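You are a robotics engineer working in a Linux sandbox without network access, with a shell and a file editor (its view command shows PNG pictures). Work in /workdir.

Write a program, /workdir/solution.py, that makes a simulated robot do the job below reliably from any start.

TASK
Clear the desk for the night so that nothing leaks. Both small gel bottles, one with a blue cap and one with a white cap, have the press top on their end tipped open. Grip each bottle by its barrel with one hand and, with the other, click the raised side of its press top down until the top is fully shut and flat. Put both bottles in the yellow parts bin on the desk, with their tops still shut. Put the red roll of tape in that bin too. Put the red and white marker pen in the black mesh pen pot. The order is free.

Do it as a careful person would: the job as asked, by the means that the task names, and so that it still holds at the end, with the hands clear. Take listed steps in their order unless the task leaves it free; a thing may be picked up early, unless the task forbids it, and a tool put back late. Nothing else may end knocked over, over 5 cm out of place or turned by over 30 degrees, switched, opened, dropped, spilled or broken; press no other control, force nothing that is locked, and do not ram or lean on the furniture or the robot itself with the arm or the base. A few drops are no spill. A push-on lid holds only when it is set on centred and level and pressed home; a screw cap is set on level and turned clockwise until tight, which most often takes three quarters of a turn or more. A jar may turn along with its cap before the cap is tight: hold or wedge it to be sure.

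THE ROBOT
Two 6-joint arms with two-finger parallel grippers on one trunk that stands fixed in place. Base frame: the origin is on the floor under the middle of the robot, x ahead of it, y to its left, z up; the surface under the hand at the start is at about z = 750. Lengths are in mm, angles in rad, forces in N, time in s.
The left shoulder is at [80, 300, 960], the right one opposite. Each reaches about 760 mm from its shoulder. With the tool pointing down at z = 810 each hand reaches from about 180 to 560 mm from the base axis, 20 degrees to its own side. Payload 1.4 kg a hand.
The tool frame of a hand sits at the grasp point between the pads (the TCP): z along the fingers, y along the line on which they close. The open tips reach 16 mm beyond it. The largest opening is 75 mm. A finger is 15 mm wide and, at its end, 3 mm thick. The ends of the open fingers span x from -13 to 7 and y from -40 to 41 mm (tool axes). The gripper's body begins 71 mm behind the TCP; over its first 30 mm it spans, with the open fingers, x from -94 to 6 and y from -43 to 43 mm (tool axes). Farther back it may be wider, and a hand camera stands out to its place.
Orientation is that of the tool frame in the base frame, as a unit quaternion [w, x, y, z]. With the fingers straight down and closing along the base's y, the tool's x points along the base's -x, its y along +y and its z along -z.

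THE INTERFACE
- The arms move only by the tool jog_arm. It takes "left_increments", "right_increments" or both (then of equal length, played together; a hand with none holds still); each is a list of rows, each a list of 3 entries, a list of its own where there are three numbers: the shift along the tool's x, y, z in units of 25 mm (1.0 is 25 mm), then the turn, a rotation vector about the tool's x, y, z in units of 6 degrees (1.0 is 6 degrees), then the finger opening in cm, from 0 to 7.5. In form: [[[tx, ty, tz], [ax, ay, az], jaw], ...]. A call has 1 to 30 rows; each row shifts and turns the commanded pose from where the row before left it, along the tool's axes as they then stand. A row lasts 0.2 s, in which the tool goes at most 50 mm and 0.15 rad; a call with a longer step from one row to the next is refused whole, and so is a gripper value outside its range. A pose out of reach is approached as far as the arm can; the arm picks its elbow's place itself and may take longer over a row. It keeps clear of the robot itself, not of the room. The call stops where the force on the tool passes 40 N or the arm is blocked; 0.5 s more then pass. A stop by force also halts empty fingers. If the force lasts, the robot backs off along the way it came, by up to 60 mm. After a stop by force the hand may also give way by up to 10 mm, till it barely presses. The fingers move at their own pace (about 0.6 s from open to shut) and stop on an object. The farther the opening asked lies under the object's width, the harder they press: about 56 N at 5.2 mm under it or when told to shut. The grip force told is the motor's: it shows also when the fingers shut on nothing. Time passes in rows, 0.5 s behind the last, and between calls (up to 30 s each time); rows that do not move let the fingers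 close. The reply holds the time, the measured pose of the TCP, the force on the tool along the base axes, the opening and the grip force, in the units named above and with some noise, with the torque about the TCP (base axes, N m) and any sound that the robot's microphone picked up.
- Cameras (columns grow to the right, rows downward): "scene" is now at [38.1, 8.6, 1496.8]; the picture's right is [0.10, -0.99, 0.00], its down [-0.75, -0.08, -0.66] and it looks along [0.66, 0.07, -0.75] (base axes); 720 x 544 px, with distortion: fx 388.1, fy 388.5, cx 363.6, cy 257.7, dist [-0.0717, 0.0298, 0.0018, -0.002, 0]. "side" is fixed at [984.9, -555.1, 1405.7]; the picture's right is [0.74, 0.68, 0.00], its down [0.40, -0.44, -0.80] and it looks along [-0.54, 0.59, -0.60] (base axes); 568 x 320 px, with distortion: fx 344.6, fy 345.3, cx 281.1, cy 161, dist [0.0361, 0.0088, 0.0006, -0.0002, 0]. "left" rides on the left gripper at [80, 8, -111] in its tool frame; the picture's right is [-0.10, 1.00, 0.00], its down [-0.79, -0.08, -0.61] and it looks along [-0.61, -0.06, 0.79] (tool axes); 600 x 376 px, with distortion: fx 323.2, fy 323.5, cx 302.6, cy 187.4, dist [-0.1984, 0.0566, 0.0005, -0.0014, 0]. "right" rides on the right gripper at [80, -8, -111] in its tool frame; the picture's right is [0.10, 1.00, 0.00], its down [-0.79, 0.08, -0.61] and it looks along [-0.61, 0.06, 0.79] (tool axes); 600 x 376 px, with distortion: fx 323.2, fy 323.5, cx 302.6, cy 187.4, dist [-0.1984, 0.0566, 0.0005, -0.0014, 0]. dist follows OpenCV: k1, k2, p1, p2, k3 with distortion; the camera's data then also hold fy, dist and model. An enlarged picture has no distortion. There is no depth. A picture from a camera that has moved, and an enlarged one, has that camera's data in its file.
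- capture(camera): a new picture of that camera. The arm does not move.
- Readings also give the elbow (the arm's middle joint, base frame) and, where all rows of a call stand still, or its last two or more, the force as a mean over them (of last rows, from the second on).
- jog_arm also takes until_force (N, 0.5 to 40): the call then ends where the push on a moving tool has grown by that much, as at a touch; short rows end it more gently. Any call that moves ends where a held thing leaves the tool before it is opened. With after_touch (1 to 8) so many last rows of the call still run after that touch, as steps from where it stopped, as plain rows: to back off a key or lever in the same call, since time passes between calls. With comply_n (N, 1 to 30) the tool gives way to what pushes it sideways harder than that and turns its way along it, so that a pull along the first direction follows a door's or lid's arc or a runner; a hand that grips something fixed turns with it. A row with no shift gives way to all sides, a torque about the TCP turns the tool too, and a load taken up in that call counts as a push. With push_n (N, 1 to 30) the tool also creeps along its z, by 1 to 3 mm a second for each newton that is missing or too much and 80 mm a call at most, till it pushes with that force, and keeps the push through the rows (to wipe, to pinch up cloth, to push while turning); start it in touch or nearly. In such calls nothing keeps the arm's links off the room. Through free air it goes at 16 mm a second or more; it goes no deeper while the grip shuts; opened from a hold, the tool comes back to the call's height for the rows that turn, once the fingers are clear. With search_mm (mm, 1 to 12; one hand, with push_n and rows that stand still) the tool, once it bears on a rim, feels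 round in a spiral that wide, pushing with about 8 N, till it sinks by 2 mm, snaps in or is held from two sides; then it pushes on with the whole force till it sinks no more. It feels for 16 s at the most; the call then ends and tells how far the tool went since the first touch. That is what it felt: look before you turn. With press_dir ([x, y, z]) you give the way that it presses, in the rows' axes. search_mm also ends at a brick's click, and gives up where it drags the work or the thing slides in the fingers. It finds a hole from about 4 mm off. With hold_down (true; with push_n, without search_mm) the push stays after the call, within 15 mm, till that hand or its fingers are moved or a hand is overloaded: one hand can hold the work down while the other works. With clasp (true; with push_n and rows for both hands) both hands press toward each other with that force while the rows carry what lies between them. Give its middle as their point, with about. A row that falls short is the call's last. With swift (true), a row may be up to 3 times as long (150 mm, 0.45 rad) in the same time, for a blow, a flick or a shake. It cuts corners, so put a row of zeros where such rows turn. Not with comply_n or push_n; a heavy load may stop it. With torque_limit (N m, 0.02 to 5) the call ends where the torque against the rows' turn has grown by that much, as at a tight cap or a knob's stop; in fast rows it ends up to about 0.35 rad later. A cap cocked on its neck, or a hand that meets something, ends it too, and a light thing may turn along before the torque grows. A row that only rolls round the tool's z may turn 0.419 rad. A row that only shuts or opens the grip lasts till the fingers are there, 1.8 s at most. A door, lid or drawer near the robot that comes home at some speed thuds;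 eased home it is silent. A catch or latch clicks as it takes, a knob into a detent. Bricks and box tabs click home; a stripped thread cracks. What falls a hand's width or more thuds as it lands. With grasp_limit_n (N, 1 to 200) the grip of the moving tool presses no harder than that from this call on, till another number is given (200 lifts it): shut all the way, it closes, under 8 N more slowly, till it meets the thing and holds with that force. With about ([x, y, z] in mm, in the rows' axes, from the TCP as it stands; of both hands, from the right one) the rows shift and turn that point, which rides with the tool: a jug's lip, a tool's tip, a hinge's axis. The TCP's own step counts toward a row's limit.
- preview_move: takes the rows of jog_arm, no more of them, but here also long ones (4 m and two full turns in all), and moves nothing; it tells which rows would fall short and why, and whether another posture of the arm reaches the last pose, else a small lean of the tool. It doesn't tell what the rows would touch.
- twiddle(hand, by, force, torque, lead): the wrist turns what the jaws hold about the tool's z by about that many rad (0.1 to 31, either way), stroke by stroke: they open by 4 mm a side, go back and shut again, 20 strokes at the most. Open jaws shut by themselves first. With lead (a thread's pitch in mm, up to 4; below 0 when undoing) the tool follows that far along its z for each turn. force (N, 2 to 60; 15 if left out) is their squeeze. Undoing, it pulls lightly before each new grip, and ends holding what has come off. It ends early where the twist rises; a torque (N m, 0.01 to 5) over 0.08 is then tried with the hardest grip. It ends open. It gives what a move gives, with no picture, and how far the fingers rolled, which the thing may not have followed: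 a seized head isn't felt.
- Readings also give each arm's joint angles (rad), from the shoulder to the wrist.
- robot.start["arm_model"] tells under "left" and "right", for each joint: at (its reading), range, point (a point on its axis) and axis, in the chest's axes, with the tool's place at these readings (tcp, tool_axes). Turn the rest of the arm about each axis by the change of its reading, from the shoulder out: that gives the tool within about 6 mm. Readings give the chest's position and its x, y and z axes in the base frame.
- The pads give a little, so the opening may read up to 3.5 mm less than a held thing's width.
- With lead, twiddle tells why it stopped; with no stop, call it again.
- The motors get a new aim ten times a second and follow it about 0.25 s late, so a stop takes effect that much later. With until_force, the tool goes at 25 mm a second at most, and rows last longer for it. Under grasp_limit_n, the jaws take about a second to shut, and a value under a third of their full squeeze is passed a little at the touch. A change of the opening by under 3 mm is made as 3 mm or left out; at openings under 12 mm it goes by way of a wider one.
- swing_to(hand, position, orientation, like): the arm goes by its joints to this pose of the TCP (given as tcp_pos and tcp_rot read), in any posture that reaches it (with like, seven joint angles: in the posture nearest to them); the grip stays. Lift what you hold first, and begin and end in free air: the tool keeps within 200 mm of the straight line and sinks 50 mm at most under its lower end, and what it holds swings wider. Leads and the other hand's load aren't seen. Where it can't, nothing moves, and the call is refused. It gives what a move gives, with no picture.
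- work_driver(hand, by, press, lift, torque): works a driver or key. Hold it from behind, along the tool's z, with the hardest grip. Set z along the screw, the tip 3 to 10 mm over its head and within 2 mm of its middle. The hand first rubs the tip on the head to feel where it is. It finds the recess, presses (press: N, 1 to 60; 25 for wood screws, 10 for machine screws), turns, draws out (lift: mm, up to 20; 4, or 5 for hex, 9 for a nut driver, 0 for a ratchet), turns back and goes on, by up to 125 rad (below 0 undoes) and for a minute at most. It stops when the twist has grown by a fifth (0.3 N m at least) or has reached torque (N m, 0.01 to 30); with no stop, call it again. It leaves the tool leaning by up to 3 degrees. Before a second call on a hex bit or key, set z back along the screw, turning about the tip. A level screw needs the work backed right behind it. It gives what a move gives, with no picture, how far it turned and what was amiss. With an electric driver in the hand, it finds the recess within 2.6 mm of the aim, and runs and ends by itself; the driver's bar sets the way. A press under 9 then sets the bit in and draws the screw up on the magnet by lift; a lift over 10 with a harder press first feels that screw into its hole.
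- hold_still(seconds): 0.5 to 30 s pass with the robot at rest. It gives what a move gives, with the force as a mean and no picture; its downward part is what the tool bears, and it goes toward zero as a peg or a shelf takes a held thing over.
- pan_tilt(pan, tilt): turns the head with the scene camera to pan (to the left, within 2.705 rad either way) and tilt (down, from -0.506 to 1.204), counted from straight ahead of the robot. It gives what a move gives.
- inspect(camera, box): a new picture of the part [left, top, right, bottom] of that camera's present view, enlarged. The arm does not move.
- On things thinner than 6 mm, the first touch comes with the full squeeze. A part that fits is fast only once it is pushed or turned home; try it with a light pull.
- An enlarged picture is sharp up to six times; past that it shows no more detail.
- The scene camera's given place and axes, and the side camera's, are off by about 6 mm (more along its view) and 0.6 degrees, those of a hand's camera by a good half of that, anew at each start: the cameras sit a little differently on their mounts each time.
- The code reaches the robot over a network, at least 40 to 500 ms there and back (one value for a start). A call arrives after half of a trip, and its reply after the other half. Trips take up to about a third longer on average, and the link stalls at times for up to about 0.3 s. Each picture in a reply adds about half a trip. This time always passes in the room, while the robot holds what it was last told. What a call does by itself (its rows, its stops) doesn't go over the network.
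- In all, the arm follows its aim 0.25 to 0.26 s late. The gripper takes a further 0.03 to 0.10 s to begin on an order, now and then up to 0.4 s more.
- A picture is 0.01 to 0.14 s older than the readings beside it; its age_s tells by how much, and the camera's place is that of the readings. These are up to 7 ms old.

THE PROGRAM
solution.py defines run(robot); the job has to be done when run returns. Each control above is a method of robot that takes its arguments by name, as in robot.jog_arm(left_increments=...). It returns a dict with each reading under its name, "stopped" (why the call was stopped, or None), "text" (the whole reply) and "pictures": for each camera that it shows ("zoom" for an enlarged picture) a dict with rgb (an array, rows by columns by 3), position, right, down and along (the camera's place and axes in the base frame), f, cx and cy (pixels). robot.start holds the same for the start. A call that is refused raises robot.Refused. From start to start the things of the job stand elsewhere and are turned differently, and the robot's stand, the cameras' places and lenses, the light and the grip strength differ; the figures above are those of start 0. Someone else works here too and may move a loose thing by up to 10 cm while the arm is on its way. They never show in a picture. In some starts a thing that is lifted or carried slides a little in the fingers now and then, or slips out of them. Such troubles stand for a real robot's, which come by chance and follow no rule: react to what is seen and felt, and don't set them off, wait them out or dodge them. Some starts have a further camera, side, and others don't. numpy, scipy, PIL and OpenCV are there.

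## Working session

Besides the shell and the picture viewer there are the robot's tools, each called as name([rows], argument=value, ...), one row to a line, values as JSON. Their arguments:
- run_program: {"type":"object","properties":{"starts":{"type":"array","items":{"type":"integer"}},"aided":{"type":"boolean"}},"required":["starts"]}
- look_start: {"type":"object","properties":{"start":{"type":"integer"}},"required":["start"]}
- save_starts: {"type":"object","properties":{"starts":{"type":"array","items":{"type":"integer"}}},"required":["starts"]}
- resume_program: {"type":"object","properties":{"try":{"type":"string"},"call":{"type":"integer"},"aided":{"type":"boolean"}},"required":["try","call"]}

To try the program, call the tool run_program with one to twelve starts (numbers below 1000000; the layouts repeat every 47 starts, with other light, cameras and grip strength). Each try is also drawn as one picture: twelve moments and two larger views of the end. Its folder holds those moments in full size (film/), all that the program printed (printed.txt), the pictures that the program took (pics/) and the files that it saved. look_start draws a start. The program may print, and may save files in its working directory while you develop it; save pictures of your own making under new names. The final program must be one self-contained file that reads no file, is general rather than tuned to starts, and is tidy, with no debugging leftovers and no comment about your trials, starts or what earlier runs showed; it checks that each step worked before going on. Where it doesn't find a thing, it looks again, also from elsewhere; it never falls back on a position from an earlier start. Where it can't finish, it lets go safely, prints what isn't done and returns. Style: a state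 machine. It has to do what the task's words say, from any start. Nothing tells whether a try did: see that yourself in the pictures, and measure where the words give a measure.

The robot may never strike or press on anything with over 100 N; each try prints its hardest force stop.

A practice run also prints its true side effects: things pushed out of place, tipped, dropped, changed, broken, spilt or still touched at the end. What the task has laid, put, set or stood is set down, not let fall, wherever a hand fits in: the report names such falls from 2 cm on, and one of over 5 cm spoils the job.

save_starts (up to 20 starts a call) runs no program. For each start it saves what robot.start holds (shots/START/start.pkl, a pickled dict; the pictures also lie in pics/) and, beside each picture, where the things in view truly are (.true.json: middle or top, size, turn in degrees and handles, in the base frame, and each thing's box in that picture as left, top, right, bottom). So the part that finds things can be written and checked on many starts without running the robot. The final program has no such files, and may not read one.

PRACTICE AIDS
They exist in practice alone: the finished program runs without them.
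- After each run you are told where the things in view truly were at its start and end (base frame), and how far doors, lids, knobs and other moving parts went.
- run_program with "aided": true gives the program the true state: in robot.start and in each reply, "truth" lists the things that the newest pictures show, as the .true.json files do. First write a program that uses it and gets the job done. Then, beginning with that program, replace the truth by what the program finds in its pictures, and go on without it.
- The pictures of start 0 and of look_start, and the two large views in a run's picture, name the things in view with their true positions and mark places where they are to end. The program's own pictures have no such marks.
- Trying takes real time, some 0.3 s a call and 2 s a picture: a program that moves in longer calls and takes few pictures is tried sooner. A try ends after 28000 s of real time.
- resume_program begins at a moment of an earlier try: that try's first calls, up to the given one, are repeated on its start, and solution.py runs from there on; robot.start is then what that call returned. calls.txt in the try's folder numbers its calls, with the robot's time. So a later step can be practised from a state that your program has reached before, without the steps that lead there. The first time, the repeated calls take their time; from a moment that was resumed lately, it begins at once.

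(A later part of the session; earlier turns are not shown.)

```bash
cd /workdir && cat src/e_world.py
```

```text
# -------------------------------------------------------------- world model

ARM_SLOTS = {"left": slice(0, 15), "right": slice(15, 30)}
SCENE_SLOT = slice(30, 36)
ERRORS = SCENE_SLOT.stop
ARM_DOUBT = np.array([0.014, 0.016, 0.022, 0.04, 0.04, 0.055, 1.5, 1.5, 2.0])
ARM_DRIFT = np.array([0.0007, 0.001, 0.0015, 0.002, 0.002, 0.003, 0.3, 0.3, 0.4])
MOUNT_DOUBT = np.array([2.5, 2.5, 4.0, 0.008, 0.006, 0.006])
MODEL_DOUBT = {"bottle": 0.6, "tape": 0.6, "marker": 0.7, "pot": 1.2, "bin": 2.0}
WIDTH = {"bottle": 23.0, "tape": 62.0, "marker": 60.0, "pot": 80.0, "bin": 160.0}
SWEEP_STEP = {"bottle": 3.0, "tape": 4.0, "marker": 4.0, "pot": 3.5, "bin": 8.0}
EDGE_ROOM = {"bottle": 12.0, "tape": 20.0, "marker": 35.0, "pot": 25.0, "bin": 40.0}
SURPRISE = 25.0
CLEARLY = 0.6
MOST_PRESSES = 4
YAWS = np.radians(np.arange(0, 360, 10))
DESK_SAMPLES = block(np.arange(380, 760, 12), np.arange(-60, 330, 12), [DESK])
WORK_AREA = np.array([650.0, 0.0, DESK]), 490.0


def resting(kind, yaw, place, tip=0, ground=DESK):
    """Pose(s) at rest; a bottle lies on its back where tip is -1, and on its front where it is 1."""
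    height = ground + np.where(tip, LYING_HEIGHT, REST_HEIGHT[kind])
    return frame(place * np.array([1, 1, 0]) + np.multiply.outer(height, UP),
                 spin("z", yaw) @ spin("x", np.multiply(tip, np.pi / 2)))


def tip_of(kind, pose):
    return int(np.sign(pose[2, 1])) if kind == "bottle" and pose[2, 2] < 0.7 else 0


class Thing:
    """One of the things that the task names."""

    def __init__(self, name, slot):
        self.name, self.kind, self.slot = name, name.split()[-1], slot
        self.pose = self.home = self.inside = self.hold = self.grip = None
        self.held = self.seen = self.missed = self.doubted = self.touched = self.shut = False
        self.votes = np.zeros(len(YAWS))
        self.missed_at, self.failed_at, self.read_from = [], [], []
        self.handled = self.readings = self.searches = self.false_alarms = 0

    @property
    def tip(self):
        return tip_of(self.kind, self.pose)

    @property
    def is_container(self):
        return self.kind in MOUTHS

    @property
    def to_press(self):
        """Whether it is a bottle whose top is open and has not yet resisted too often."""
        return self.kind == "bottle" and not self.shut and len(self.failed_at) < MOST_PRESSES

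    @property
    def is_round(self):
        """Whether its outline stays the same when it is turned on the desk."""
        return self.kind not in ("marker", "bin") and not self.tip

    def parts_at(self, pose):
        """The parts by whose outlines it is known; a lying bottle also shows one of its labels."""
        upper = {-1: ["front label"], 0: [], 1: ["back label"]}[tip_of(self.kind, pose)]
        return [(LABELS[colour][0], colour) for colour in upper] + OUTLINES[self.name]

    def postures(self):
        """The ways in which it may rest; a bottle that was found before may have fallen over since."""
        postures = [resting(self.kind, YAWS if self.kind in ("marker", "bin") else np.zeros(1), 0)]
        if self.kind == "bottle" and self.home is not None:
            postures += [resting(self.kind, YAWS, 0, tip) for tip in (-1, 1)]
        return np.concatenate(postures)

    def misses(self, pose):
        """How often a hand has found nothing at about this pose."""
        return sum(np.linalg.norm(pose[:3, 3] - place) < 20 for place in self.missed_at)

    def vote(self, votes):
        """Add evidence on how a bottle is turned, and turn its pose to where most of it points."""
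        self.votes = self.votes + votes
        best = self.votes.argmax()
        self.votes = np.roll(self.votes, -best)
        self.pose = self.pose @ frame(rotation=spin("z", YAWS[best]))

    def certainty(self, apart=1.0):
        """By how much a bottle's turn leads all turns that differ from it by over that angle."""
        return self.votes[0] - self.votes[np.abs(wrap(YAWS)) > apart].max()


class World:
    """Where the things are and how far off the arms' and cameras' readings are, in one Kalman filter."""

    def __init__(self, robot):
        self.errors = np.zeros(ERRORS)
        self.arms = {side: Arm(robot, side, self.errors[slot]) for side, slot in ARM_SLOTS.items()}
        self.arms["left"].other, self.arms["right"].other = self.arms["right"], self.arms["left"]
        self.things = {name: Thing(name, slice(ERRORS + 3 * i, ERRORS + 3 * i + 3)) for i, name in enumerate(OUTLINES)}
        doubt = [ARM_DOUBT, MOUNT_DOUBT] * 2 + [2 * MOUNT_DOUBT, np.ones(3 * len(OUTLINES))]
        self.covariance = np.diag(np.concatenate(doubt) ** 2)
        self.clutter = np.full(MAP_CELLS, ROOMY + 60)
        self.inland = np.zeros(MAP_CELLS)
        self.wood_tints = defaultdict(lambda: np.tile(WOOD_TINT, (15, 1)))
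        self.rng = np.random.default_rng(0)

    def standing(self):
        return [thing for thing in self.things.values() if thing.pose is not None and not thing.held]

    def on_desk(self):
        return [thing for thing in self.standing() if not thing.inside]

    def put(self, thing, pose, doubt, turn_doubt):
        """Give a thing a new pose, taking along what lies in it, and trust it by so much less."""
        for other in self.things.values():
            if other.inside is thing and other.pose is not None and thing.pose is not None:
                self.put(other, pose @ inverse(thing.pose) @ other.pose, doubt, turn_doubt)
        thing.pose = pose
        self.covariance[thing.slot, thing.slot] += np.diag([doubt, doubt, turn_doubt]) ** 2

    def set_down(self, thing, pose, container):
        """Note that a thing was let go at this pose."""
        thing.held, thing.inside = False, container
        if not (container and container.kind == "pot"):
            ground = CONTAINER_FLOOR if container else DESK
            pose = resting(thing.kind, yaw_of(pose), pose[:3, 3], tip_of(thing.kind, pose), ground)
        self.put(thing, pose, 8.0 if container else 3.0, 0.05)

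    @staticmethod
    def lose(thing):
        thing.pose = thing.inside = None
        thing.held, thing.searches = False, 0

    def doubt_arm(self, arm, doubt):
        slot = ARM_SLOTS[arm.side]
        self.covariance[slot, slot][:9, :9] += np.diag(doubt ** 2)

    # ---- the desk

    def settle(self, view):
        """Note where the things belong. The desk surely spans the ground between them; the rest is clutter or wood."""
        if not self.standing():
            return
        for thing in self.standing():
            thing.home = thing.pose
        feet = np.vstack([moved_balls(thing.pose, BALLS[thing.kind]) for thing in self.standing()])
        spanned = np.zeros(MAP_CELLS, np.uint8)
        cv2.fillConvexPoly(spanned, cv2.convexHull(np.stack(map_cells(feet)[::-1], 1).astype(np.int32)), 1)
        self.inland = map_distance(spanned) - map_distance(1 - spanned)
        rest = view.without([carry(thing.pose, 1.15 * corners_of(thing.kind)) for thing in self.standing()])
        pixels = view.project(map_points())
        odd = (rest.shows(pixels) & (view.sample(view.colours["wood"], pixels) < 0.3)).astype(np.uint8)
        self.clutter = map_distance(1 - cv2.morphologyEx(odd, cv2.MORPH_OPEN, np.ones((3, 3))))

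    def off_desk(self, kind, poses):
        return barrier(EDGE_ROOM[kind] - self.inland[map_cells(poses[..., :3, 3])], 5)

    # ---- cameras

    def camera_pose(self, view, errors):
        if view.camera == "scene":
            return view.read @ nudged(np.eye(4), errors[SCENE_SLOT])
        arm, errors = self.arms[view.camera], errors[ARM_SLOTS[view.camera]]
        true, read = tool_pose(arm.side, np.array([view.joints + errors[:6], view.joints]))
        return shifted(true, arm.base_shift(errors)) @ inverse(read) @ view.read @ nudged(np.eye(4), errors[9:])

    def prepare(self, view):
        """Place the view's camera as well as is known, and find how it depends on the errors."""
        view.pose = self.camera_pose(view, self.errors)
        view.slopes = np.zeros((6, len(self.covariance)))
        for i in range(ERRORS)[ARM_SLOTS.get(view.camera, SCENE_SLOT)]:
            nearby = self.camera_pose(view, self.errors + 1e-5 * np.eye(ERRORS)[i])
            view.slopes[:, i] = twist_between(view.pose, nearby) / 1e-5

    def view(self, picture, camera):
        """Make a view of a new picture, with the robot and its loads masked."""
        view = View(picture, camera, self.arms[camera].read if camera in self.arms else None)
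        self.prepare(view)
        for side, arm in self.arms.items():
            grow = 2.0 if side == camera else 9.0
            for sign in (1, -1):
                for profile in zip(FINGER_PROFILE, FINGER_PROFILE[1:]):
                    view.cover(carry(arm.pose, finger(sign, arm.width, profile, grow)))
            view.cover(carry(arm.pose, block((4, -94), (-70, 70), (-48, -100))))
            if side != camera:
                for *centre, radius in arm.balls(arm.q, arm.width):
                    view.cover(centre + discs((radius + grow, 0), count=10) @ view.pose[:3, :3].T)
            if arm.load:
                view.cover(carry(arm.pose @ arm.load.grip, corners_of(arm.load.kind)))
        self.wood_tints[camera] = np.vstack([self.wood_tints[camera], view.wood_tints(DESK_SAMPLES)])
        view.sort_colours(np.median(self.wood_tints[camera], 0))
        return view

    def hand_view(self, arm):
        """The lens of a hand's camera at the place where the hand is now."""
        view = copy.copy(arm.lens)
        view.joints, view.read = arm.read, tool_pose(arm.side, arm.read) @ arm.mount
        view.pose = self.camera_pose(view, self.errors)
        return view

    def apparent(self, view, point, slot=None):
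        """How the pose at which something at a point shows depends on the filter's state."""
        shift, turn = view.slopes[:3], view.slopes[3:]
        slopes = -np.vstack([shift + np.cross(turn.T, point - view.pose[:3, 3]).T, turn])
        if slot:
            slopes[[0, 1, 5], slot] = np.eye(3)
        return slopes

    def hidden(self, thing, points, ways):
        """Whether other things stand in the way, looking from each of a thing's points."""
        rays = points[:, None] + ways[:, None] * np.arange(6, 190, 5)[:, None]
        balls = np.c_[rays.reshape(-1, 3), np.zeros(rays[..., 0].size)]
        hidden = np.zeros(len(points), bool)
        for other in self.standing():
            if other is not thing:
                hidden |= distance_to(PRISMS[other.kind], other.pose, balls).reshape(len(points), -1).min(1) < 2
        return hidden

    def in_sight(self, view, thing):
        """A test of which of a thing's points are hidden neither by the robot nor by other things."""
        return lambda points, pixels: (view.shows(pixels) & (view.depth(points) > 40)
                                       & ~self.hidden(thing, points, unit(view.pose[:3, 3] - points)))

    # ---- measuring

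    def align(self, view):
        """Search for the change of the filter's state that lays all outlines together onto a view."""
        values, vectors = np.linalg.eigh(self.covariance)
        spread, outlines, drifts = vectors * np.sqrt(np.maximum(values, 0)), [], []
        for thing in self.standing():
            spots, normals, colours = outline(view, thing.parts_at(thing.pose), thing.pose, 20)
            points, step = carry(thing.pose, spots), SWEEP_STEP[thing.kind]
            keep = ((np.abs(view.project(points) / view.size - 0.5) < 0.6).all(1) & (view.depth(points) > 50)
                    & ~self.hidden(thing, points, unit(view.pose[:3, 3] - points)))
            if keep.mean() > 0.25:
                twists = (self.apparent(view, thing.pose[:3, 3], thing.slot) @ spread).T[:, None]
                moves = twists[..., :3] + np.cross(twists[..., 3:], points[keep] - thing.pose[:3, 3])
                outlines.append((points[keep], moves, step * normals[keep] @ view.pose[:3, :2].T, colours[keep]))
                drift = view.project(points[keep] + moves / 100) - view.project(points[keep])
                drifts.append(100 * drift.reshape(len(spread), -1) / view.scale(points[0]) / step / keep.sum() ** 0.5)
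        if max((np.linalg.norm(drift) for drift in drifts), default=0) < 0.8:
            return np.zeros(len(spread))
        ways = np.linalg.svd(np.hstack(drifts), full_matrices=False)[0][:, :8]

        def cost(x):
            amounts = 1.4 * ndtri(x)
            total = 0.015 * (amounts ** 2).sum(1)
            for points, moves, across, colours in outlines:
                tried = points + np.tensordot(amounts @ ways.T, moves, 1)
                total -= sum(outline_score(view, tried, band * across, colours) for band in (0.8, 2.5)) / 2
            return total
        return spread @ ways @ (1.4 * ndtri(search(cost, [(0.001, 0.999)] * ways.shape[1], self.rng, 3000, 11, 8)[0][0]))

    def measure(self, view, thing, expected, start, covariance):
        """Fit a thing's outline; the fit also gets its slopes and the doubt in the model."""
        slopes = self.apparent(view, expected[:3, 3], thing.slot)
        ray = expected[:3, 3] - view.pose[:3, 3]
        doubt = np.diag(np.repeat([MODEL_DOUBT[thing.kind], 0.025], 3) ** 2)
        doubt[:3, :3] += (0.015 + 2.5 / WIDTH[thing.kind] / view.scale(expected[:3, 3])) ** 2 * np.outer(ray, ray)
        leeway = slopes @ covariance @ slopes.T + 2 * doubt
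        fit = Fit(view, thing.parts_at(expected), expected, start, leeway, self.in_sight(view, thing),
                  SWEEP_STEP[thing.kind] + 2)
        if fit.quality > 0:
            if thing.kind != "bin":
                axis = expected[:3, 0 if thing.kind == "marker" else 2]
                doubt[3:, 3:] += 100 * np.outer(axis, axis)
            fit.slopes, fit.noise = slopes, fit.noise + doubt
        return fit

    def measure_fingers(self, view):
        """Fit the outline of a hand's own fingertips, which tells how its camera is mounted."""
        arm = self.arms[view.camera]
        pose = arm.pose_at(view.joints + arm.offsets)
        slopes = self.apparent(view, pose[:3, 3])
        slopes[:, ARM_SLOTS[arm.side]][:, :9] = 0
        doubt = np.diag(np.repeat([0.6, 0.03], 3) ** 2)
        bare = copy.copy(view)
        bare.open = np.ones_like(view.open)
        parts = [(finger(sign, arm.width, ends), "dark") for sign in (1, -1) for ends in zip(FINGER_ENDS, FINGER_ENDS[1:])]
        fit = Fit(bare, parts, pose, pose, slopes @ self.covariance @ slopes.T + doubt / 4,
                  lambda points, pixels: carry(inverse(pose), points)[:, 2] > FINGER_ENDS[-1][0] + 4, 6.0)
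        if fit.quality > 0:
            fit.slopes, fit.noise = slopes, fit.noise + doubt
        return fit

    def weigh(self, fits):
        """The correction that the fits ask for and the covariance after it, leaving out those that disagree."""
        fits = dict(fits)
        while fits:
            slopes = np.vstack([fit.slopes for fit in fits.values()])
            twists = np.concatenate([fit.twist for fit in fits.values()])
            weight = np.linalg.inv(slopes @ self.covariance @ slopes.T + block_diag(*[fit.noise for fit in fits.values()]))
            pull = weight @ twists
            blocks = [slice(i, i + 6) for i in range(0, len(pull), 6)]
            surprise = [pull[i] @ np.linalg.solve(weight[i, i], pull[i]) for i in blocks]
            if max(surprise) < SURPRISE:
                spread = self.covariance @ slopes.T
                return fits, spread @ pull, self.covariance - spread @ weight @ spread.T
            del fits[list(fits)[int(np.argmax(surprise))]]
        return fits, np.zeros(len(self.covariance)), self.covariance

    def correct(self, view, correction, covariance):
        self.errors += correction[:ERRORS]
        self.covariance = (covariance + covariance.T) / 2
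        for thing in self.standing():
            x, y, yaw = correction[thing.slot]
            thing.pose = nudged(thing.pose, np.array([x, y, 0, 0, 0, 0 if thing.is_round else yaw]))
        self.prepare(view)

    def observe(self, view, fingers=False):
        """Update all that a view shows; each thing is marked as seen, missed or neither."""
        if view.camera in self.arms:
            self.doubt_arm(self.arms[view.camera], ARM_DRIFT)
        self.prepare(view)
        own = {"fingers": self.measure_fingers(view)} if fingers else {}
        correction, fits, used = self.align(view), {}, {}
        for _ in range(2):
            for thing in self.standing():
                if thing not in used:
                    start = nudged(thing.pose, self.apparent(view, thing.pose[:3, 3], thing.slot) @ correction)
                    fits[thing] = self.measure(view, thing, thing.pose, start, self.covariance)
            used, correction, covariance = self.weigh({key: fit for key, fit in {**own, **fits}.items() if fit.matches})
        self.correct(view, correction, covariance)
        for thing in self.things.values():
            thing.seen = thing in used
            thing.missed = thing in fits and not thing.seen and fits[thing].telling
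            if thing.seen and thing.kind == "bottle" and not thing.tip:
                thing.vote(self.read_labels(view, thing, thing.pose))
        return fits, used

    def read_labels(self, view, bottle, pose):
        return label_votes(view, pose @ frame(rotation=spin("z", YAWS)), self.in_sight(view, bottle))

    def find(self, view, thing, centre, radius):
        """Search a view for a thing whose place is in doubt; tells whether it is there."""
        covariance = self.covariance.copy()
        covariance[thing.slot, thing.slot] += np.diag([8.0, 8.0, 0.2]) ** 2
        best, best_merit = None, 0.0
        self.prepare(view)
        view = view.without([carry(other.pose, points) for other in self.standing() for points, _ in
                             other.parts_at(other.pose) if other is not thing and not other.is_container])
        for score, pose in sweep(view, thing.parts_at, thing.postures(), centre, radius, SWEEP_STEP[thing.kind])[:6]:
            if thing.misses(pose) > 1 and thing.searches < 2 and not thing.is_container:
                continue
            fit = self.measure(view, thing, pose, pose, covariance)
            if fit.quality > CLEARLY and fit.share > 0.5:
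                merit = score + fit.quality
                if thing.kind == "bottle":
                    merit += 2 * self.read_labels(view, thing, fit.pose).max()
                if merit > best_merit:
                    best, best_merit = (pose, fit), merit
        if best is None:
            return False
        self.put(thing, best[0], 30.0, 0.3)
        self.correct(view, *self.weigh({thing: best[1]})[1:])
        thing.votes, thing.readings = np.zeros(len(YAWS)), 0
        container = self.things["bin"]
        if not thing.is_container and container.pose is not None and (
                np.abs((inverse(container.pose) @ thing.pose)[:2, 3]) < MOUTHS["bin"].max(0)[:2]).all():
            self.set_down(thing, thing.pose, container)
        return True

    @staticmethod
    def glimpse(view, thing, container):
        """Whether a patch of the thing's colour shows in the mouth of a container."""
        outside = view.without([carry(container.pose, MOUTHS[container.kind])])
        pixels = ((view.open - outside.open) * view.colours[OUTLINES[thing.name][0][1]] > 0.6).sum()
        return pixels > 80 * view.scale(container.pose[:3, 3]) ** 2
```

```bash
cd /workdir && cat src/h_run.py
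```

```text
# ------------------------------------------------------------ state machine

HEAD = {"pan": 0.15, "tilt": 0.95}
DESK_QUARTERS = np.array([[450, -170, DESK], [450, 220, DESK], [680, -160, DESK], [680, 200, DESK]])
SURE_OF_LABELS = 0.22
MOST_SEARCHES, MOST_TROUBLES, MOST_STEPS = 3, 16, 60


class Job:
    """The states of the job; each does one step, checks it and returns the next state."""

    def __init__(self, robot):
        self.robot, self.world = robot, World(robot)
        self.arms, self.things = list(self.world.arms.values()), list(self.world.things.values())
        self.planner = Planner(self.world)
        self.strategy = Strategy(self.world, self.planner)
        self.plan = self.scene = None
        self.steps = self.dead_ends = 0

    # ---- seeing

    def picture(self, camera, points=None):
        """A view from a camera, enlarged round the points if they are given."""
        if points is None:
            return self.world.view(self.robot.capture(camera=camera)["pictures"][camera], camera)
        whole = self.scene if camera == "scene" else self.world.hand_view(self.world.arms[camera])
        pixels = np.clip(whole.project(points), 0, whole.size)
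        half = whole.size * np.clip((np.ptp(pixels, axis=0) / whole.size).max(), 1 / 6, 1) / 2
        middle = np.clip((pixels.min(0) + pixels.max(0)) / 2, half, whole.size - half)
        box = np.r_[middle - half, middle + half].astype(int).tolist()
        return self.world.view(self.robot.inspect(camera=camera, box=box)["pictures"]["zoom"], camera)

    def close_up(self, camera, thing, margin):
        margin += 100 * (thing.kind == "bin")
        return self.picture(camera, thing.pose[:3, 3] + block(*[(-margin, margin)] * 2, (-45, 60)))

    def overview(self):
        return self.picture("scene", block((190, 860), (-450, 450), (DESK, DESK + 60)))

    def all_in_place(self, view, wanted=None):
        """Learn from a view; the head takes a closer look at whatever is missed, or wanted and hidden."""
        self.world.observe(view)
        unseen = {thing: thing.missed for thing in self.world.on_desk()
                  if thing.false_alarms < 2 and (thing.missed or (thing is wanted and not thing.seen))}
        for thing, missed in unseen.items():
            self.world.observe(self.close_up("scene", thing, 150))
            thing.doubted |= thing.missed or (thing is wanted and missed and not thing.seen)
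        return not any(thing.doubted for thing in self.things)

    def trace(self, thing):
        """Find a thing again that seems to have moved."""
        before = thing.pose
        view = self.close_up("scene", thing, 160)
        self.world.observe(view)
        if self.world.find(view, thing, before[:3, 3], 135):
            if thing.is_container and not thing.touched:
                thing.home = thing.pose @ inverse(before) @ thing.home
        elif not thing.seen:
            self.world.lose(thing)
        if thing.pose is not None:
            thing.false_alarms = (thing.false_alarms + 1) * (displacement(before, thing.pose)[0] < 8)

    def find_missing(self, view, centre, radius):
        for thing in sorted(self.missing(), key=lambda thing: -WIDTH[thing.kind]):
            if self.world.find(view, thing, centre, radius) and thing.home is None:
                thing.home = thing.pose

    def missing(self):
        return [thing for thing in self.things if thing.pose is None and not thing.inside]

    def unread(self):
        return [bottle for bottle in self.strategy.bottles if bottle.pose is not None and not bottle.tip
                and bottle.to_press and bottle.readings < 5 and bottle.certainty() < SURE_OF_LABELS]

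    # ---- moving

    def travel(self, arm, pose):
        arm.follow(self.planner.path(arm, arm.joints_for(pose)))

    def park(self, arm):
        if arm.load:
            arm.follow(self.planner.path(arm, self.planner.aside(arm)))
        elif arm.miss(park_pose(arm)) > 40:
            self.travel(arm, park_pose(arm))

    def look_from(self, arm, point, wish=lambda cameras, q: 80 * cameras[:, 2, 2]):
        """Take the open hand to where its camera sees a point, from above unless wish says otherwise."""
        q = self.planner.viewpoint(arm, point, wish)
        arm.jaw = WIDEST_JAW
        arm.follow(self.planner.path(arm, q))

    def nearest_arms(self, point):
        return sorted(self.arms, key=lambda arm: np.linalg.norm(shoulder(arm.side) - point))

    def check_hold(self):
        arm, hold = self.plan.arm, self.plan.hold
        if not hold.least < arm.width < hold.most:
            raise Trouble(f"the {arm.side} hand does not hold the {self.plan.thing.name}")

    # ---- states: getting to know the desk

    def survey(self):
        first_views = [self.world.view(self.robot.start["pictures"][arm.side], arm.side) for arm in self.arms]
        self.robot.pan_tilt(**HEAD)
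        self.scene = self.picture("scene")
        for arm in self.arms:
            arm.relax()
            arm.follow(arm.joints_for(np.array([shifted(arm.pose, 35 * UP), park_pose(arm)])))
        self.find_missing(self.overview(), *WORK_AREA)
        for first in first_views:
            self.world.observe(first, fingers=True)
        return self.calibrate

    def calibrate(self):
        """Let each hand look at the things from a few sides, which shows how its joints are off."""
        for arm in self.arms:
            postures = [arm.first_read]
            for _ in range(2):
                places = np.array([thing.pose[:3, 3] for thing in self.world.standing()] + [[*MIDDLE, DESK]])
                weights = np.exp(-np.linalg.norm(places - shoulder(arm.side), axis=1) / 150)

                def wish(cameras, q):
                    x, y, z = np.moveaxis(carry(inverse(cameras), places), -1, 0)
                    framed = (np.abs(x) < 0.7 * z) & (y > -0.45 * z) & (y < -0.02 * z)
                    sameness = sum(np.exp(-(((q - other) / 0.8) ** 2).sum(1) / 2) for other in postures)
                    return 60 * sameness - 25 * np.minimum((framed * 350 / np.maximum(z, 300)).sum(1), 3.5)

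                self.look_from(arm, np.average(places, 0, weights), wish)
                postures.append(arm.q)
                view = self.picture(arm.side)
                self.world.observe(view, fingers=True)
                self.find_missing(view, *WORK_AREA)
            self.park(arm)
        return self.review

    def review(self):
        """With both hands out of the way, see whether all is still where it is thought to be."""
        for arm in self.arms:
            self.park(arm)
        view = self.overview()
        self.all_in_place(view)
        for thing in self.things:
            if thing.doubted and thing in self.world.standing():
                self.trace(thing)
            thing.doubted = thing.touched = False
        if not any(thing.handled for thing in self.things):
            self.world.settle(view)
        return self.choose

    def search(self):
        """Look for missing things with the head, then with the hands from over the bin and the desk."""
        for thing in self.missing():
            thing.searches += 1
        for place in DESK_QUARTERS:
            if self.missing():
                view = self.picture("scene", place + block((-150, 150), (-220, 220), (0, 90)))
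                self.world.observe(view)
                self.find_missing(view, place, 240)
        boxes = [thing for thing in self.world.standing() if thing.is_container]
        for box, place in [*((box, box.pose[:3, 3]) for box in boxes), *((None, place) for place in DESK_QUARTERS)]:
            if self.missing():
                arm = self.nearest_arms(place)[0]
                self.look_from(arm, place)
                view = self.picture(arm.side)
                self.world.observe(view)
                self.find_missing(view, place, 280)
                for thing in self.missing():
                    if box and box is self.strategy.goal(thing) and self.world.glimpse(view, thing, box):
                        thing.inside = box
                self.park(arm)
        return self.review

    def read_labels(self):
        """Look at a bottle from the side; its back label marks the raised side of the top."""
        bottle = self.unread()[0]
        bottle.readings += 1
        if bottle.readings == 1:
            return self.choose if self.all_in_place(self.close_up("scene", bottle, 40)) else self.review
        barrel = bottle.pose[:3, 3] + np.outer([-25, 0], UP)
        arm = self.nearest_arms(barrel[1])[bottle.readings == 4]

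        def wish(cameras, q):
            way = unit(cameras[:, :3, 3] - barrel[1])
            hidden = np.mean([self.world.hidden(bottle, np.tile(point, (len(q), 1)), way) for point in barrel], 0)
            again = sum(np.exp(4 * (way @ other - 1)) for other in bottle.read_from)
            return 200 * hidden + 60 * again - 90 * np.abs(way @ bottle.pose[:3, 1]) + 60 * way[:, 2]

        self.look_from(arm, barrel[1], wish)
        view = self.close_up(arm.side, bottle, 60)
        bottle.read_from.append(unit(view.pose[:3, 3] - barrel[1]))
        self.all_in_place(view, bottle)
        return self.review

    # ---- states: choosing

    def choose(self):
        self.plan = None
        self.steps += 1
        if self.steps > MOST_STEPS or not self.strategy.left_to_do():
            return self.finish
        if not any(arm.load for arm in self.arms):
            if any(thing.searches < MOST_SEARCHES for thing in self.missing()):
                return self.search
            if self.unread():
                return self.read_labels
        self.plan = self.strategy.next_plan()
        if self.plan:
            self.dead_ends = 0
            return self.transport if self.plan.thing.held else self.approach
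        self.dead_ends += 1
        self.strategy.most_fall = min(self.strategy.most_fall + 12, MOST_FALL)
        return self.choose if self.dead_ends < 3 else self.finish

    # ---- states: taking hold

    def approach(self):
        """Bring the hand close, and correct the grip by what its camera sees."""
        plan, thing, arm = self.plan, self.plan.thing, self.plan.arm
        planned = thing.pose
        arm.jaw = plan.hold.open
        self.travel(arm, plan.before)
        if not self.all_in_place(self.picture(arm.side), thing):
            return self.review
        shift, turn = displacement(planned, thing.pose)
        if shift > 15 or turn > (0.4 if isinstance(plan, Station) else np.inf if thing.is_round else 0.2):
            return self.review
        change = frame(thing.pose[:3, 3] - planned[:3, 3]) if thing.is_round else thing.pose @ inverse(planned)
        self.plan = plan._replace(take=change @ plan.take, before=change @ plan.before)
        return self.grip

    def grip(self):
        plan, thing, arm = self.plan, self.plan.thing, self.plan.arm
        arm.glide(plan.before)
        arm.glide(shifted(plan.take, 26 * unit(plan.before[:3, 3] - plan.take[:3, 3])), 2.0)
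        thing.touched, thing.false_alarms = True, 0
        self.world.put(thing, thing.pose, 2.0, 0.02)
        if arm.glide(plan.take, 1.8, 10, free=False) > 8:
            self.world.doubt_arm(arm, 3 * ARM_DRIFT)
            raise Trouble(f"the {arm.side} hand did not get to the {thing.name}")
        arm.fingers(0, plan.hold.squeeze)
        if arm.width < plan.hold.least:
            thing.missed_at.append(thing.pose[:3, 3])
        self.check_hold()
        thing.missed_at = []
        if isinstance(plan, Station):
            return self.press
        thing.handled += 1
        if isinstance(plan, Slide):
            return self.slide
        arm.load, thing.held, thing.inside = thing, True, None
        thing.hold, thing.grip = plan.hold, inverse(arm.pose) @ thing.pose
        thing.grip[1, 3] = (inverse(plan.take) @ thing.pose)[1, 3]
        arm.glide(shifted(arm.pose, 28 * UP), stride=16, free=False)
        return self.transport

    # ---- states: carrying and sliding

    def transport(self):
        """Carry the thing to above its spot, and correct the spot by what the hand's camera sees."""
        plan, thing, arm, container = self.plan, self.plan.thing, self.plan.arm, self.plan.spot.container
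        self.check_hold()
        self.travel(arm, plan.above)
        self.check_hold()
        planned = container and container.pose
        if not self.all_in_place(self.picture(arm.side), container):
            return self.review
        rest = container.pose @ inverse(planned) @ plan.rest if container else plan.rest
        put = rest @ inverse(thing.grip)
        self.plan = plan._replace(rest=rest, put=put, above=put @ inverse(plan.put) @ plan.above)
        return self.set_down if self.planner.fits(self.plan) else self.choose

    def set_down(self):
        plan, thing, arm, container = self.plan, self.plan.thing, self.plan.arm, self.plan.spot.container
        if container:
            container.touched = True
        arm.glide(plan.above, 2.5)
        arm.glide(shifted(plan.put, 14 * unit(plan.above[:3, 3] - plan.put[:3, 3])), 2.5)
        self.check_hold()
        arm.glide(shifted(plan.put, -1.5 * UP), 4.0, 9, free=False)
        rest = arm.pose @ thing.grip
        arm.fingers(plan.hold.free)
        arm.load = None
        self.world.set_down(thing, rest, container)
        arm.glide(shifted(arm.pose, 24 * unit(plan.above[:3, 3] - plan.put[:3, 3])), stride=13, free=False)
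        arm.glide(plan.above, stride=40)
        return self.confirm

    def confirm(self):
        """See that the thing has stayed where it was put."""
        thing, container = self.plan.thing, self.plan.spot.container

        def shows(view):
            self.world.observe(view)
            return thing.seen or bool(container and self.world.glimpse(view, thing, container))

        if not shows(self.picture(self.plan.arm.side)):
            self.park(self.plan.arm)
            if not shows(self.close_up("scene", thing, 100)):
                self.world.lose(thing)
        return self.review

    def slide(self):
        plan, thing, arm = self.plan, self.plan.thing, self.plan.arm
        grip = inverse(plan.hand[0]) @ plan.track[0]
        try:
            arm.follow(arm.line(plan.hand[1:], 12))
            arm.glide(plan.hand[-1], 4.0, free=False)
            self.check_hold()
        finally:
            pose = arm.pose @ grip
            self.world.put(thing, resting(thing.kind, yaw_of(pose), pose[:3, 3]), 8.0, 0.08)
        arm.relax()
        arm.fingers(plan.hold.free)
        arm.glide(shifted(arm.pose, plan.before[:3, 3] - plan.take[:3, 3]), stride=16, free=False)
        return self.review

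    # ---- states: shutting a bottle

    def press(self):
        """One hand holds the barrel; the other clicks the top."""
        plan, bottle, holder, presser = self.plan, self.plan.thing, self.plan.arm, self.plan.arm.other
        across = unit(holder.pose[:3, 1] * [1, 1, 0])
        centred = shifted(bottle.pose, across * (across @ (holder.pose[:3, 3] - bottle.pose[:3, 3])))
        self.world.put(bottle, centred, 2.0, 0.02)

        def over(height, lever=PRESS_LEVERS[0]):
            stand = frame(bottle.pose[:3, 3], centred[:3, :3])
            return shifted(self.planner.press_pose(stand, plan.turn, lever), height * UP)

        presser.jaw = 0.0
        self.travel(presser, over(45))
        for lever in PRESS_LEVERS:
            presser.glide(over(26))
            self.world.observe(self.close_up(presser.side, bottle, 50))
            presser.glide(over(15, lever), 2.5)
            self.check_hold()
            bottle.shut = presser.press(over(0, lever))
            if bottle.shut:
                return self.let_go
        bottle.votes, bottle.readings = 0 * bottle.votes, 1
        bottle.failed_at.append((holder, bottle.pose[:3, 3]))
        raise Trouble(f"the top of the {bottle.name} did not click")

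    def let_go(self):
        holder, presser = self.plan.arm, self.plan.arm.other
        presser.glide(shifted(presser.pose, 40 * UP), stride=21, free=False)
        self.park(presser)
        holder.fingers(self.plan.hold.free)
        holder.glide(self.plan.before, stride=16, free=False)
        return self.review

    # ---- states: trouble and the end

    def back_off(self):
        """Open each hand that carries nothing, and take both away from what they are near."""
        for arm in sorted(self.arms, key=lambda arm: -arm.pose[2, 3]):
            thing = arm.load
            if thing and not thing.hold.least < arm.width < thing.hold.most:
                arm.load = None
                self.world.lose(thing)
            if arm.pose[2, 3] < DESK + 160:
                arm.relax()
                if not arm.load:
                    arm.fingers(max(arm.jaw, arm.width + 16))
            for _ in range(3):
                if arm.balls(arm.q, arm.width)[:, 2].min() < DESK + 135:
                    arm.glide(self.planner.escape(arm), stride=16, free=False)
            self.park(arm)

    def recover(self):
        """Start over from what is seen."""
        self.back_off()
        if self.plan and not self.plan.thing.inside:
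            self.plan.thing.doubted = True
        self.plan = None
        return self.review if self.scene else self.survey

    def finish(self):
        """Set down what is still held, clear the hands, and tell what is not done."""
        with suppress(Trouble, self.robot.Refused):
            self.back_off()
            for arm in [arm for arm in self.arms if arm.load]:
                anywhere = OnDesk(self.world, lambda poses: 0.1 * distance_from(MIDDLE, poses))
                self.plan = self.planner.move(arm, arm.load, arm.load.hold, anywhere, 3)
                self.travel(arm, self.plan.above)
                self.set_down()
                self.park(arm)
        for task in self.strategy.left_to_do():
            print("not done:", task)


def run(robot):
    job = Job(robot)
    state, troubles = job.survey, 0
    while state:
        try:
            state = state()
        except (Trouble, robot.Refused) as trouble:
            print("trouble:", trouble)
            troubles += 1
            state = job.recover if troubles < MOST_TROUBLES else job.finish
```

```bash
cd /workdir && cat src/g_job.py
```

```text
# ------------------------------------------------------------ what to do next

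GOOD_ENOUGH = 170.0
LEAST_FALL, MOST_FALL = 12.0, 38.0
MIDDLE = np.array([440.0, 0.0])
FOOTPRINT = defaultdict(lambda: np.zeros((1, 3)), marker=np.outer([-55, 0, 55], [1, 0, 0]),
                        bin=np.array([[x, y, 0] for x in (-45, 45) for y in (-90, 0, 90)]))
CLEAR_OF = {"bottle": 47.0, "tape": 59.0, "marker": 48.0, "pot": 68.0, "bin": 68.0}


def cheapest(plans):
    """The cheapest of the plans, or None if none is possible."""
    return min((plan for plan in plans if plan and plan.cost < IMPOSSIBLE), key=lambda plan: plan.cost, default=None)


def displacement(pose, poses):
    """How far poses are shifted and turned from a pose on the desk."""
    return distance_from(pose[:2, 3], poses), np.abs(wrap(yaw_of(poses) - yaw_of(pose)))


def overreach(side, flat, poses):
    """By how much poses of the bin are too far for an arm to set a flat or an upright thing on its floor."""
    far = distance_from(shoulder(side), poses)
    askew = np.arccos(np.clip(((poses[..., :2, 3] - shoulder(side)[:2]) * poses[..., :2, 1]).sum(-1) / far, -1, 1))
    return far - np.interp(askew, [0.5, 1.05, 1.5], [660, 620, 585] if flat else [715, 690, 670])


@contextmanager
def supposing(poses):
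    """Plan for a while as if things had these poses."""
    actual = {thing: thing.pose for thing in poses}
    for thing in poses:
        thing.pose = poses[thing]
    yield
    for thing in poses:
        thing.pose = actual[thing]


def astray(container):
    shift, turn = displacement(container.home, container.pose)
    return shift > 40 or turn > 0.44


class Strategy:
    """Chooses the next Move, Slide or Station from the state of things."""

    def __init__(self, world, planner):
        self.world, self.planner, self.arms = world, planner, list(world.arms.values())
        self.tape, self.marker, self.pot, self.bin = (world.things[name] for name in ("tape", "marker", "pot", "bin"))
        self.bottles = [world.things["blue bottle"], world.things["white bottle"]]
        self.most_fall = LEAST_FALL

    def goal(self, thing):
        """The container that a thing is ready to go into, if any."""
        if thing.is_container or thing.to_press:
            return None
        return self.pot if thing is self.marker else self.bin

    def stowed(self, thing):
        return thing.inside is not None and thing.inside is self.goal(thing)

    def left_to_do(self):
        tasks = [f"shut the {bottle.name}" for bottle in self.bottles if not bottle.shut]
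        tasks += [f"put the {thing.name} away" for thing in (*self.bottles, self.tape, self.marker)
                  if not self.stowed(thing)]
        return tasks + [f"put the {box.name} back" for box in (self.bin, self.pot)
                        if box.pose is not None and astray(box)]

    def next_plan(self):
        return next(filter(None, self.options()), None)

    def options(self):
        """Plans for the open tasks, most urgent first; None where a task can't be done just now."""
        for arm in self.arms:
            if arm.load:
                yield self.placing(arm)
                return
        known = [thing for thing in self.world.standing() if not self.stowed(thing)]
        bottles = sorted((bottle for bottle in self.bottles if bottle in known),
                         key=lambda bottle: (bottle.to_press, distance_from(MIDDLE, bottle.pose)))
        if self.bin in known and self.tape in known:
            yield self.stowing(self.tape)
        for bottle in bottles:
            if bottle.to_press:
                plan = self.shutting(bottle)
                if not (plan and plan.cost < GOOD_ENOUGH) and self.bin in known and astray(self.bin):
                    yield self.putting_back(self.bin)
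                yield plan
            elif self.bin in known:
                yield self.stowing(bottle)
        strays = [box for box in (self.bin, self.pot) if box in known and astray(box)]
        if strays and self.marker in known:
            with supposing({box: box.home for box in strays}):
                boxed_in = not self.fetching(self.marker)
            yield boxed_in and self.fetching(self.marker)
        for box in strays:
            yield self.putting_back(box)
        if self.marker in known and self.pot in known:
            yield self.stowing(self.marker)

    def spot_for(self, thing, extra_fall=0.0):
        return InPot(self.pot) if thing is self.marker else InBin(self.bin, self.most_fall + extra_fall)

    def moving(self, thing, spot, ignore=()):
        """The best move of a thing to a spot; further holds are tried only if the usual one is poor."""
        best = None
        for hold in holds_for(thing):
            if not (best and best.cost < GOOD_ENOUGH / 2):
                best = cheapest([best, *(self.planner.move(arm, thing, hold, spot, ignore=ignore) for arm in self.arms)])
        return best

    def placing(self, arm):
        """Where a thing that is in the hand can go: into its container, or else onto the desk."""
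        thing, goal = arm.load, self.goal(arm.load)
        spots = [self.spot_for(thing, 6.0)] if goal and goal.pose is not None else []
        moves = (self.planner.move(arm, thing, thing.hold, spot, 2) for spot in [*spots, self.handy(thing, arm.side)])
        return next((move for move in moves if move.cost < IMPOSSIBLE), None)

    def loose(self, but):
        """The things that could be moved out of the way, the handiest first."""
        return [thing for thing in (self.marker, self.tape, *self.bottles, self.pot, self.bin)
                if thing.pose is not None and not thing.inside and thing not in but]

    def stowing(self, thing):
        """Into the container at once, by way of the middle of the desk, or after fetching the bin."""
        spot = self.spot_for(thing)
        direct = self.moving(thing, spot)
        if direct and direct.cost < GOOD_ENOUGH:
            return direct
        first = self.fetching(thing)
        if not (direct or first):
            return self.freeing(thing)
        if thing.tip:
            return direct or first
        best = cheapest([direct, first and thing.handled < 6 and self.relayed(first, spot)])
        if spot.container is self.bin and self.bin.handled < 6 and not (best and best.cost < GOOD_ENOUGH + 50):
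            return self.fetching_bin(thing) or best
        return best

    def handy(self, thing, side):
        """The middle of the desk, where both arms reach, and this one easily."""
        def wish(poses):
            way = unit(poses[:, :2, 3] - shoulder(side)[:2])
            across = (way * poses[:, :2, 1]).sum(1) * (thing.kind == "marker")
            cap_away = (way * poses[:, :2, 2]).sum(1)
            return 0.3 * distance_from(MIDDLE + [0, 70 * SIDE[side]], poses) + 40 * across ** 2 + 40 * cap_away
        return OnDesk(self.world, wish)

    def fetching(self, thing, ignore=()):
        """The best move of a thing to a handy place for the arm that is nearer to its container."""
        container = self.pot if thing is self.marker else self.bin
        side = "left" if container.pose is None or container.pose[1, 3] > 0 else "right"
        return self.moving(thing, self.handy(thing, side), ignore)

    def relayed(self, first, spot):
        """A first move, priced by the move to the spot that could follow it."""
        with supposing({first.thing: first.rest}):
            second = self.moving(first.thing, spot)
        return second and first._replace(cost=second.cost + 50)

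    def unblocking(self, others, attempt, waiting):
        """Clear away one or two of the other things, without which attempt(blockers) gives a plan."""
        enough = set()
        for blockers in [*combinations(others, 1), *combinations(others, 2)]:
            later = enough.isdisjoint(blockers) and attempt(blockers)
            plan = later and self.clearing(blockers[0], later, waiting)
            if plan:
                return plan
            enough.update(blockers if later and len(blockers) == 1 else ())
        return None

    def freeing(self, thing):
        """Clear away what keeps the hands from gripping a thing."""
        near = [other for other in self.loose([thing]) if distance_from(thing.pose[:2, 3], other.pose) < 250]
        return self.unblocking(near, lambda blockers: self.fetching(thing, blockers), [thing])

    def fetching_bin(self, thing):
        """Slide the bin nearer, to where the thing can be set on its floor."""
        def too_far(poses):
            return np.array([overreach(side, thing is self.tape, poses) for side in SIDE])

        now = too_far(self.bin.pose).min()
        relay = np.array([[np.clip(distance_from(shoulder(side), thing.pose) - 540, 0, 60) / 2] for side in SIDE])
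        for allowed in sorted({min(12, now - 30), min(75, now - 30)}):
            def wish(poses):
                far = too_far(poses)
                return barrier(far.min(0) - allowed, 5) + (1.5 * np.maximum(far - min(0, now - 55), 0) + relay).min(0)

            plan = self.sliding(self.bin, wish)
            if plan:
                return plan
        return None

    def putting_back(self, container):
        def wish(poses):
            shift, turn = displacement(container.home, poses)
            return 3 * shift + 250 * turn + barrier(np.maximum(shift - 32, 100 * (turn - 0.37)), 10)
        return self.sliding(container, wish)

    def sliding(self, container, wish, waiting=()):
        """Slide a container, or first clear away what blocks it, but none of the things that wait for this."""
        def slide(arms, ignore):
            return cheapest(self.planner.slide(arm, container, wish, ignore) for arm in arms)

        waiting = [*waiting, container]
        others = self.loose(waiting)
        plan = slide(self.arms, [])
        unblocked = not plan and slide(self.arms, others)
        return plan or unblocked and self.unblocking(others, lambda blockers: slide([unblocked.arm], blockers), waiting)

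    def clearing(self, thing, later, waiting):
        """Get a thing out of the way of a later move or slide."""
        if thing.handled >= 4:
            return None
        hand = hand_balls(later.arm.side, later.hold.open)
        swept = [moved_balls(np.array([later.take, later.before]), hand)]
        if isinstance(later, Slide):
            swept += [moved_balls(later.hand, hand), moved_balls(later.track, BALLS[later.thing.kind])]
        swept = np.concatenate([balls.reshape(-1, 4) for balls in swept])
        swept = cKDTree(swept[swept[:, 2] < DESK + 2 * REST_HEIGHT[thing.kind] + 40, :2])

        def wish(poses):
            room = swept.query(carry(poses, FOOTPRINT[thing.kind])[..., :2], distance_upper_bound=90)[0].min(1)
            return barrier(CLEAR_OF[thing.kind] - room, 5) + 0.1 * distance_from(thing.pose[:2, 3], poses)

        if thing.is_container:
            return self.sliding(thing, wish, waiting)
        away = self.moving(thing, InPot(self.pot)) if thing is self.marker and self.pot.pose is not None else None
        return away or self.moving(thing, OnDesk(self.world, wish))

    def shutting(self, bottle):
        """Hold and press where the bottle stands, or first take it to where both hands can."""
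        stay = None if bottle.tip or bottle.inside else cheapest(self.planner.station(arm, bottle) for arm in self.arms)
        if stay and (stay.cost < GOOD_ENOUGH or bottle.handled >= 3):
            return stay
        if bottle.handled >= 8:
            return None
        stations = [self.planner.station(arm, bottle, lambda poses: 0.05 * distance_from(bottle.pose[:2, 3], poses))
                    for arm in self.arms]
        moves = []
        for station in stations:
            if station.cost < (stay.cost - 50 if stay else IMPOSSIBLE):
                spot = OnDesk(self.world, lambda poses: 0, [*station.stand[:2, 3], yaw_of(station.stand), 0], 0)
                move = self.moving(bottle, spot)
                moves.append(move and move._replace(cost=move.cost + station.cost))
        plan = cheapest(moves) or stay
        if plan is None and cheapest(stations):
            plan = self.fetching(bottle) or self.freeing(bottle)
        return plan
```

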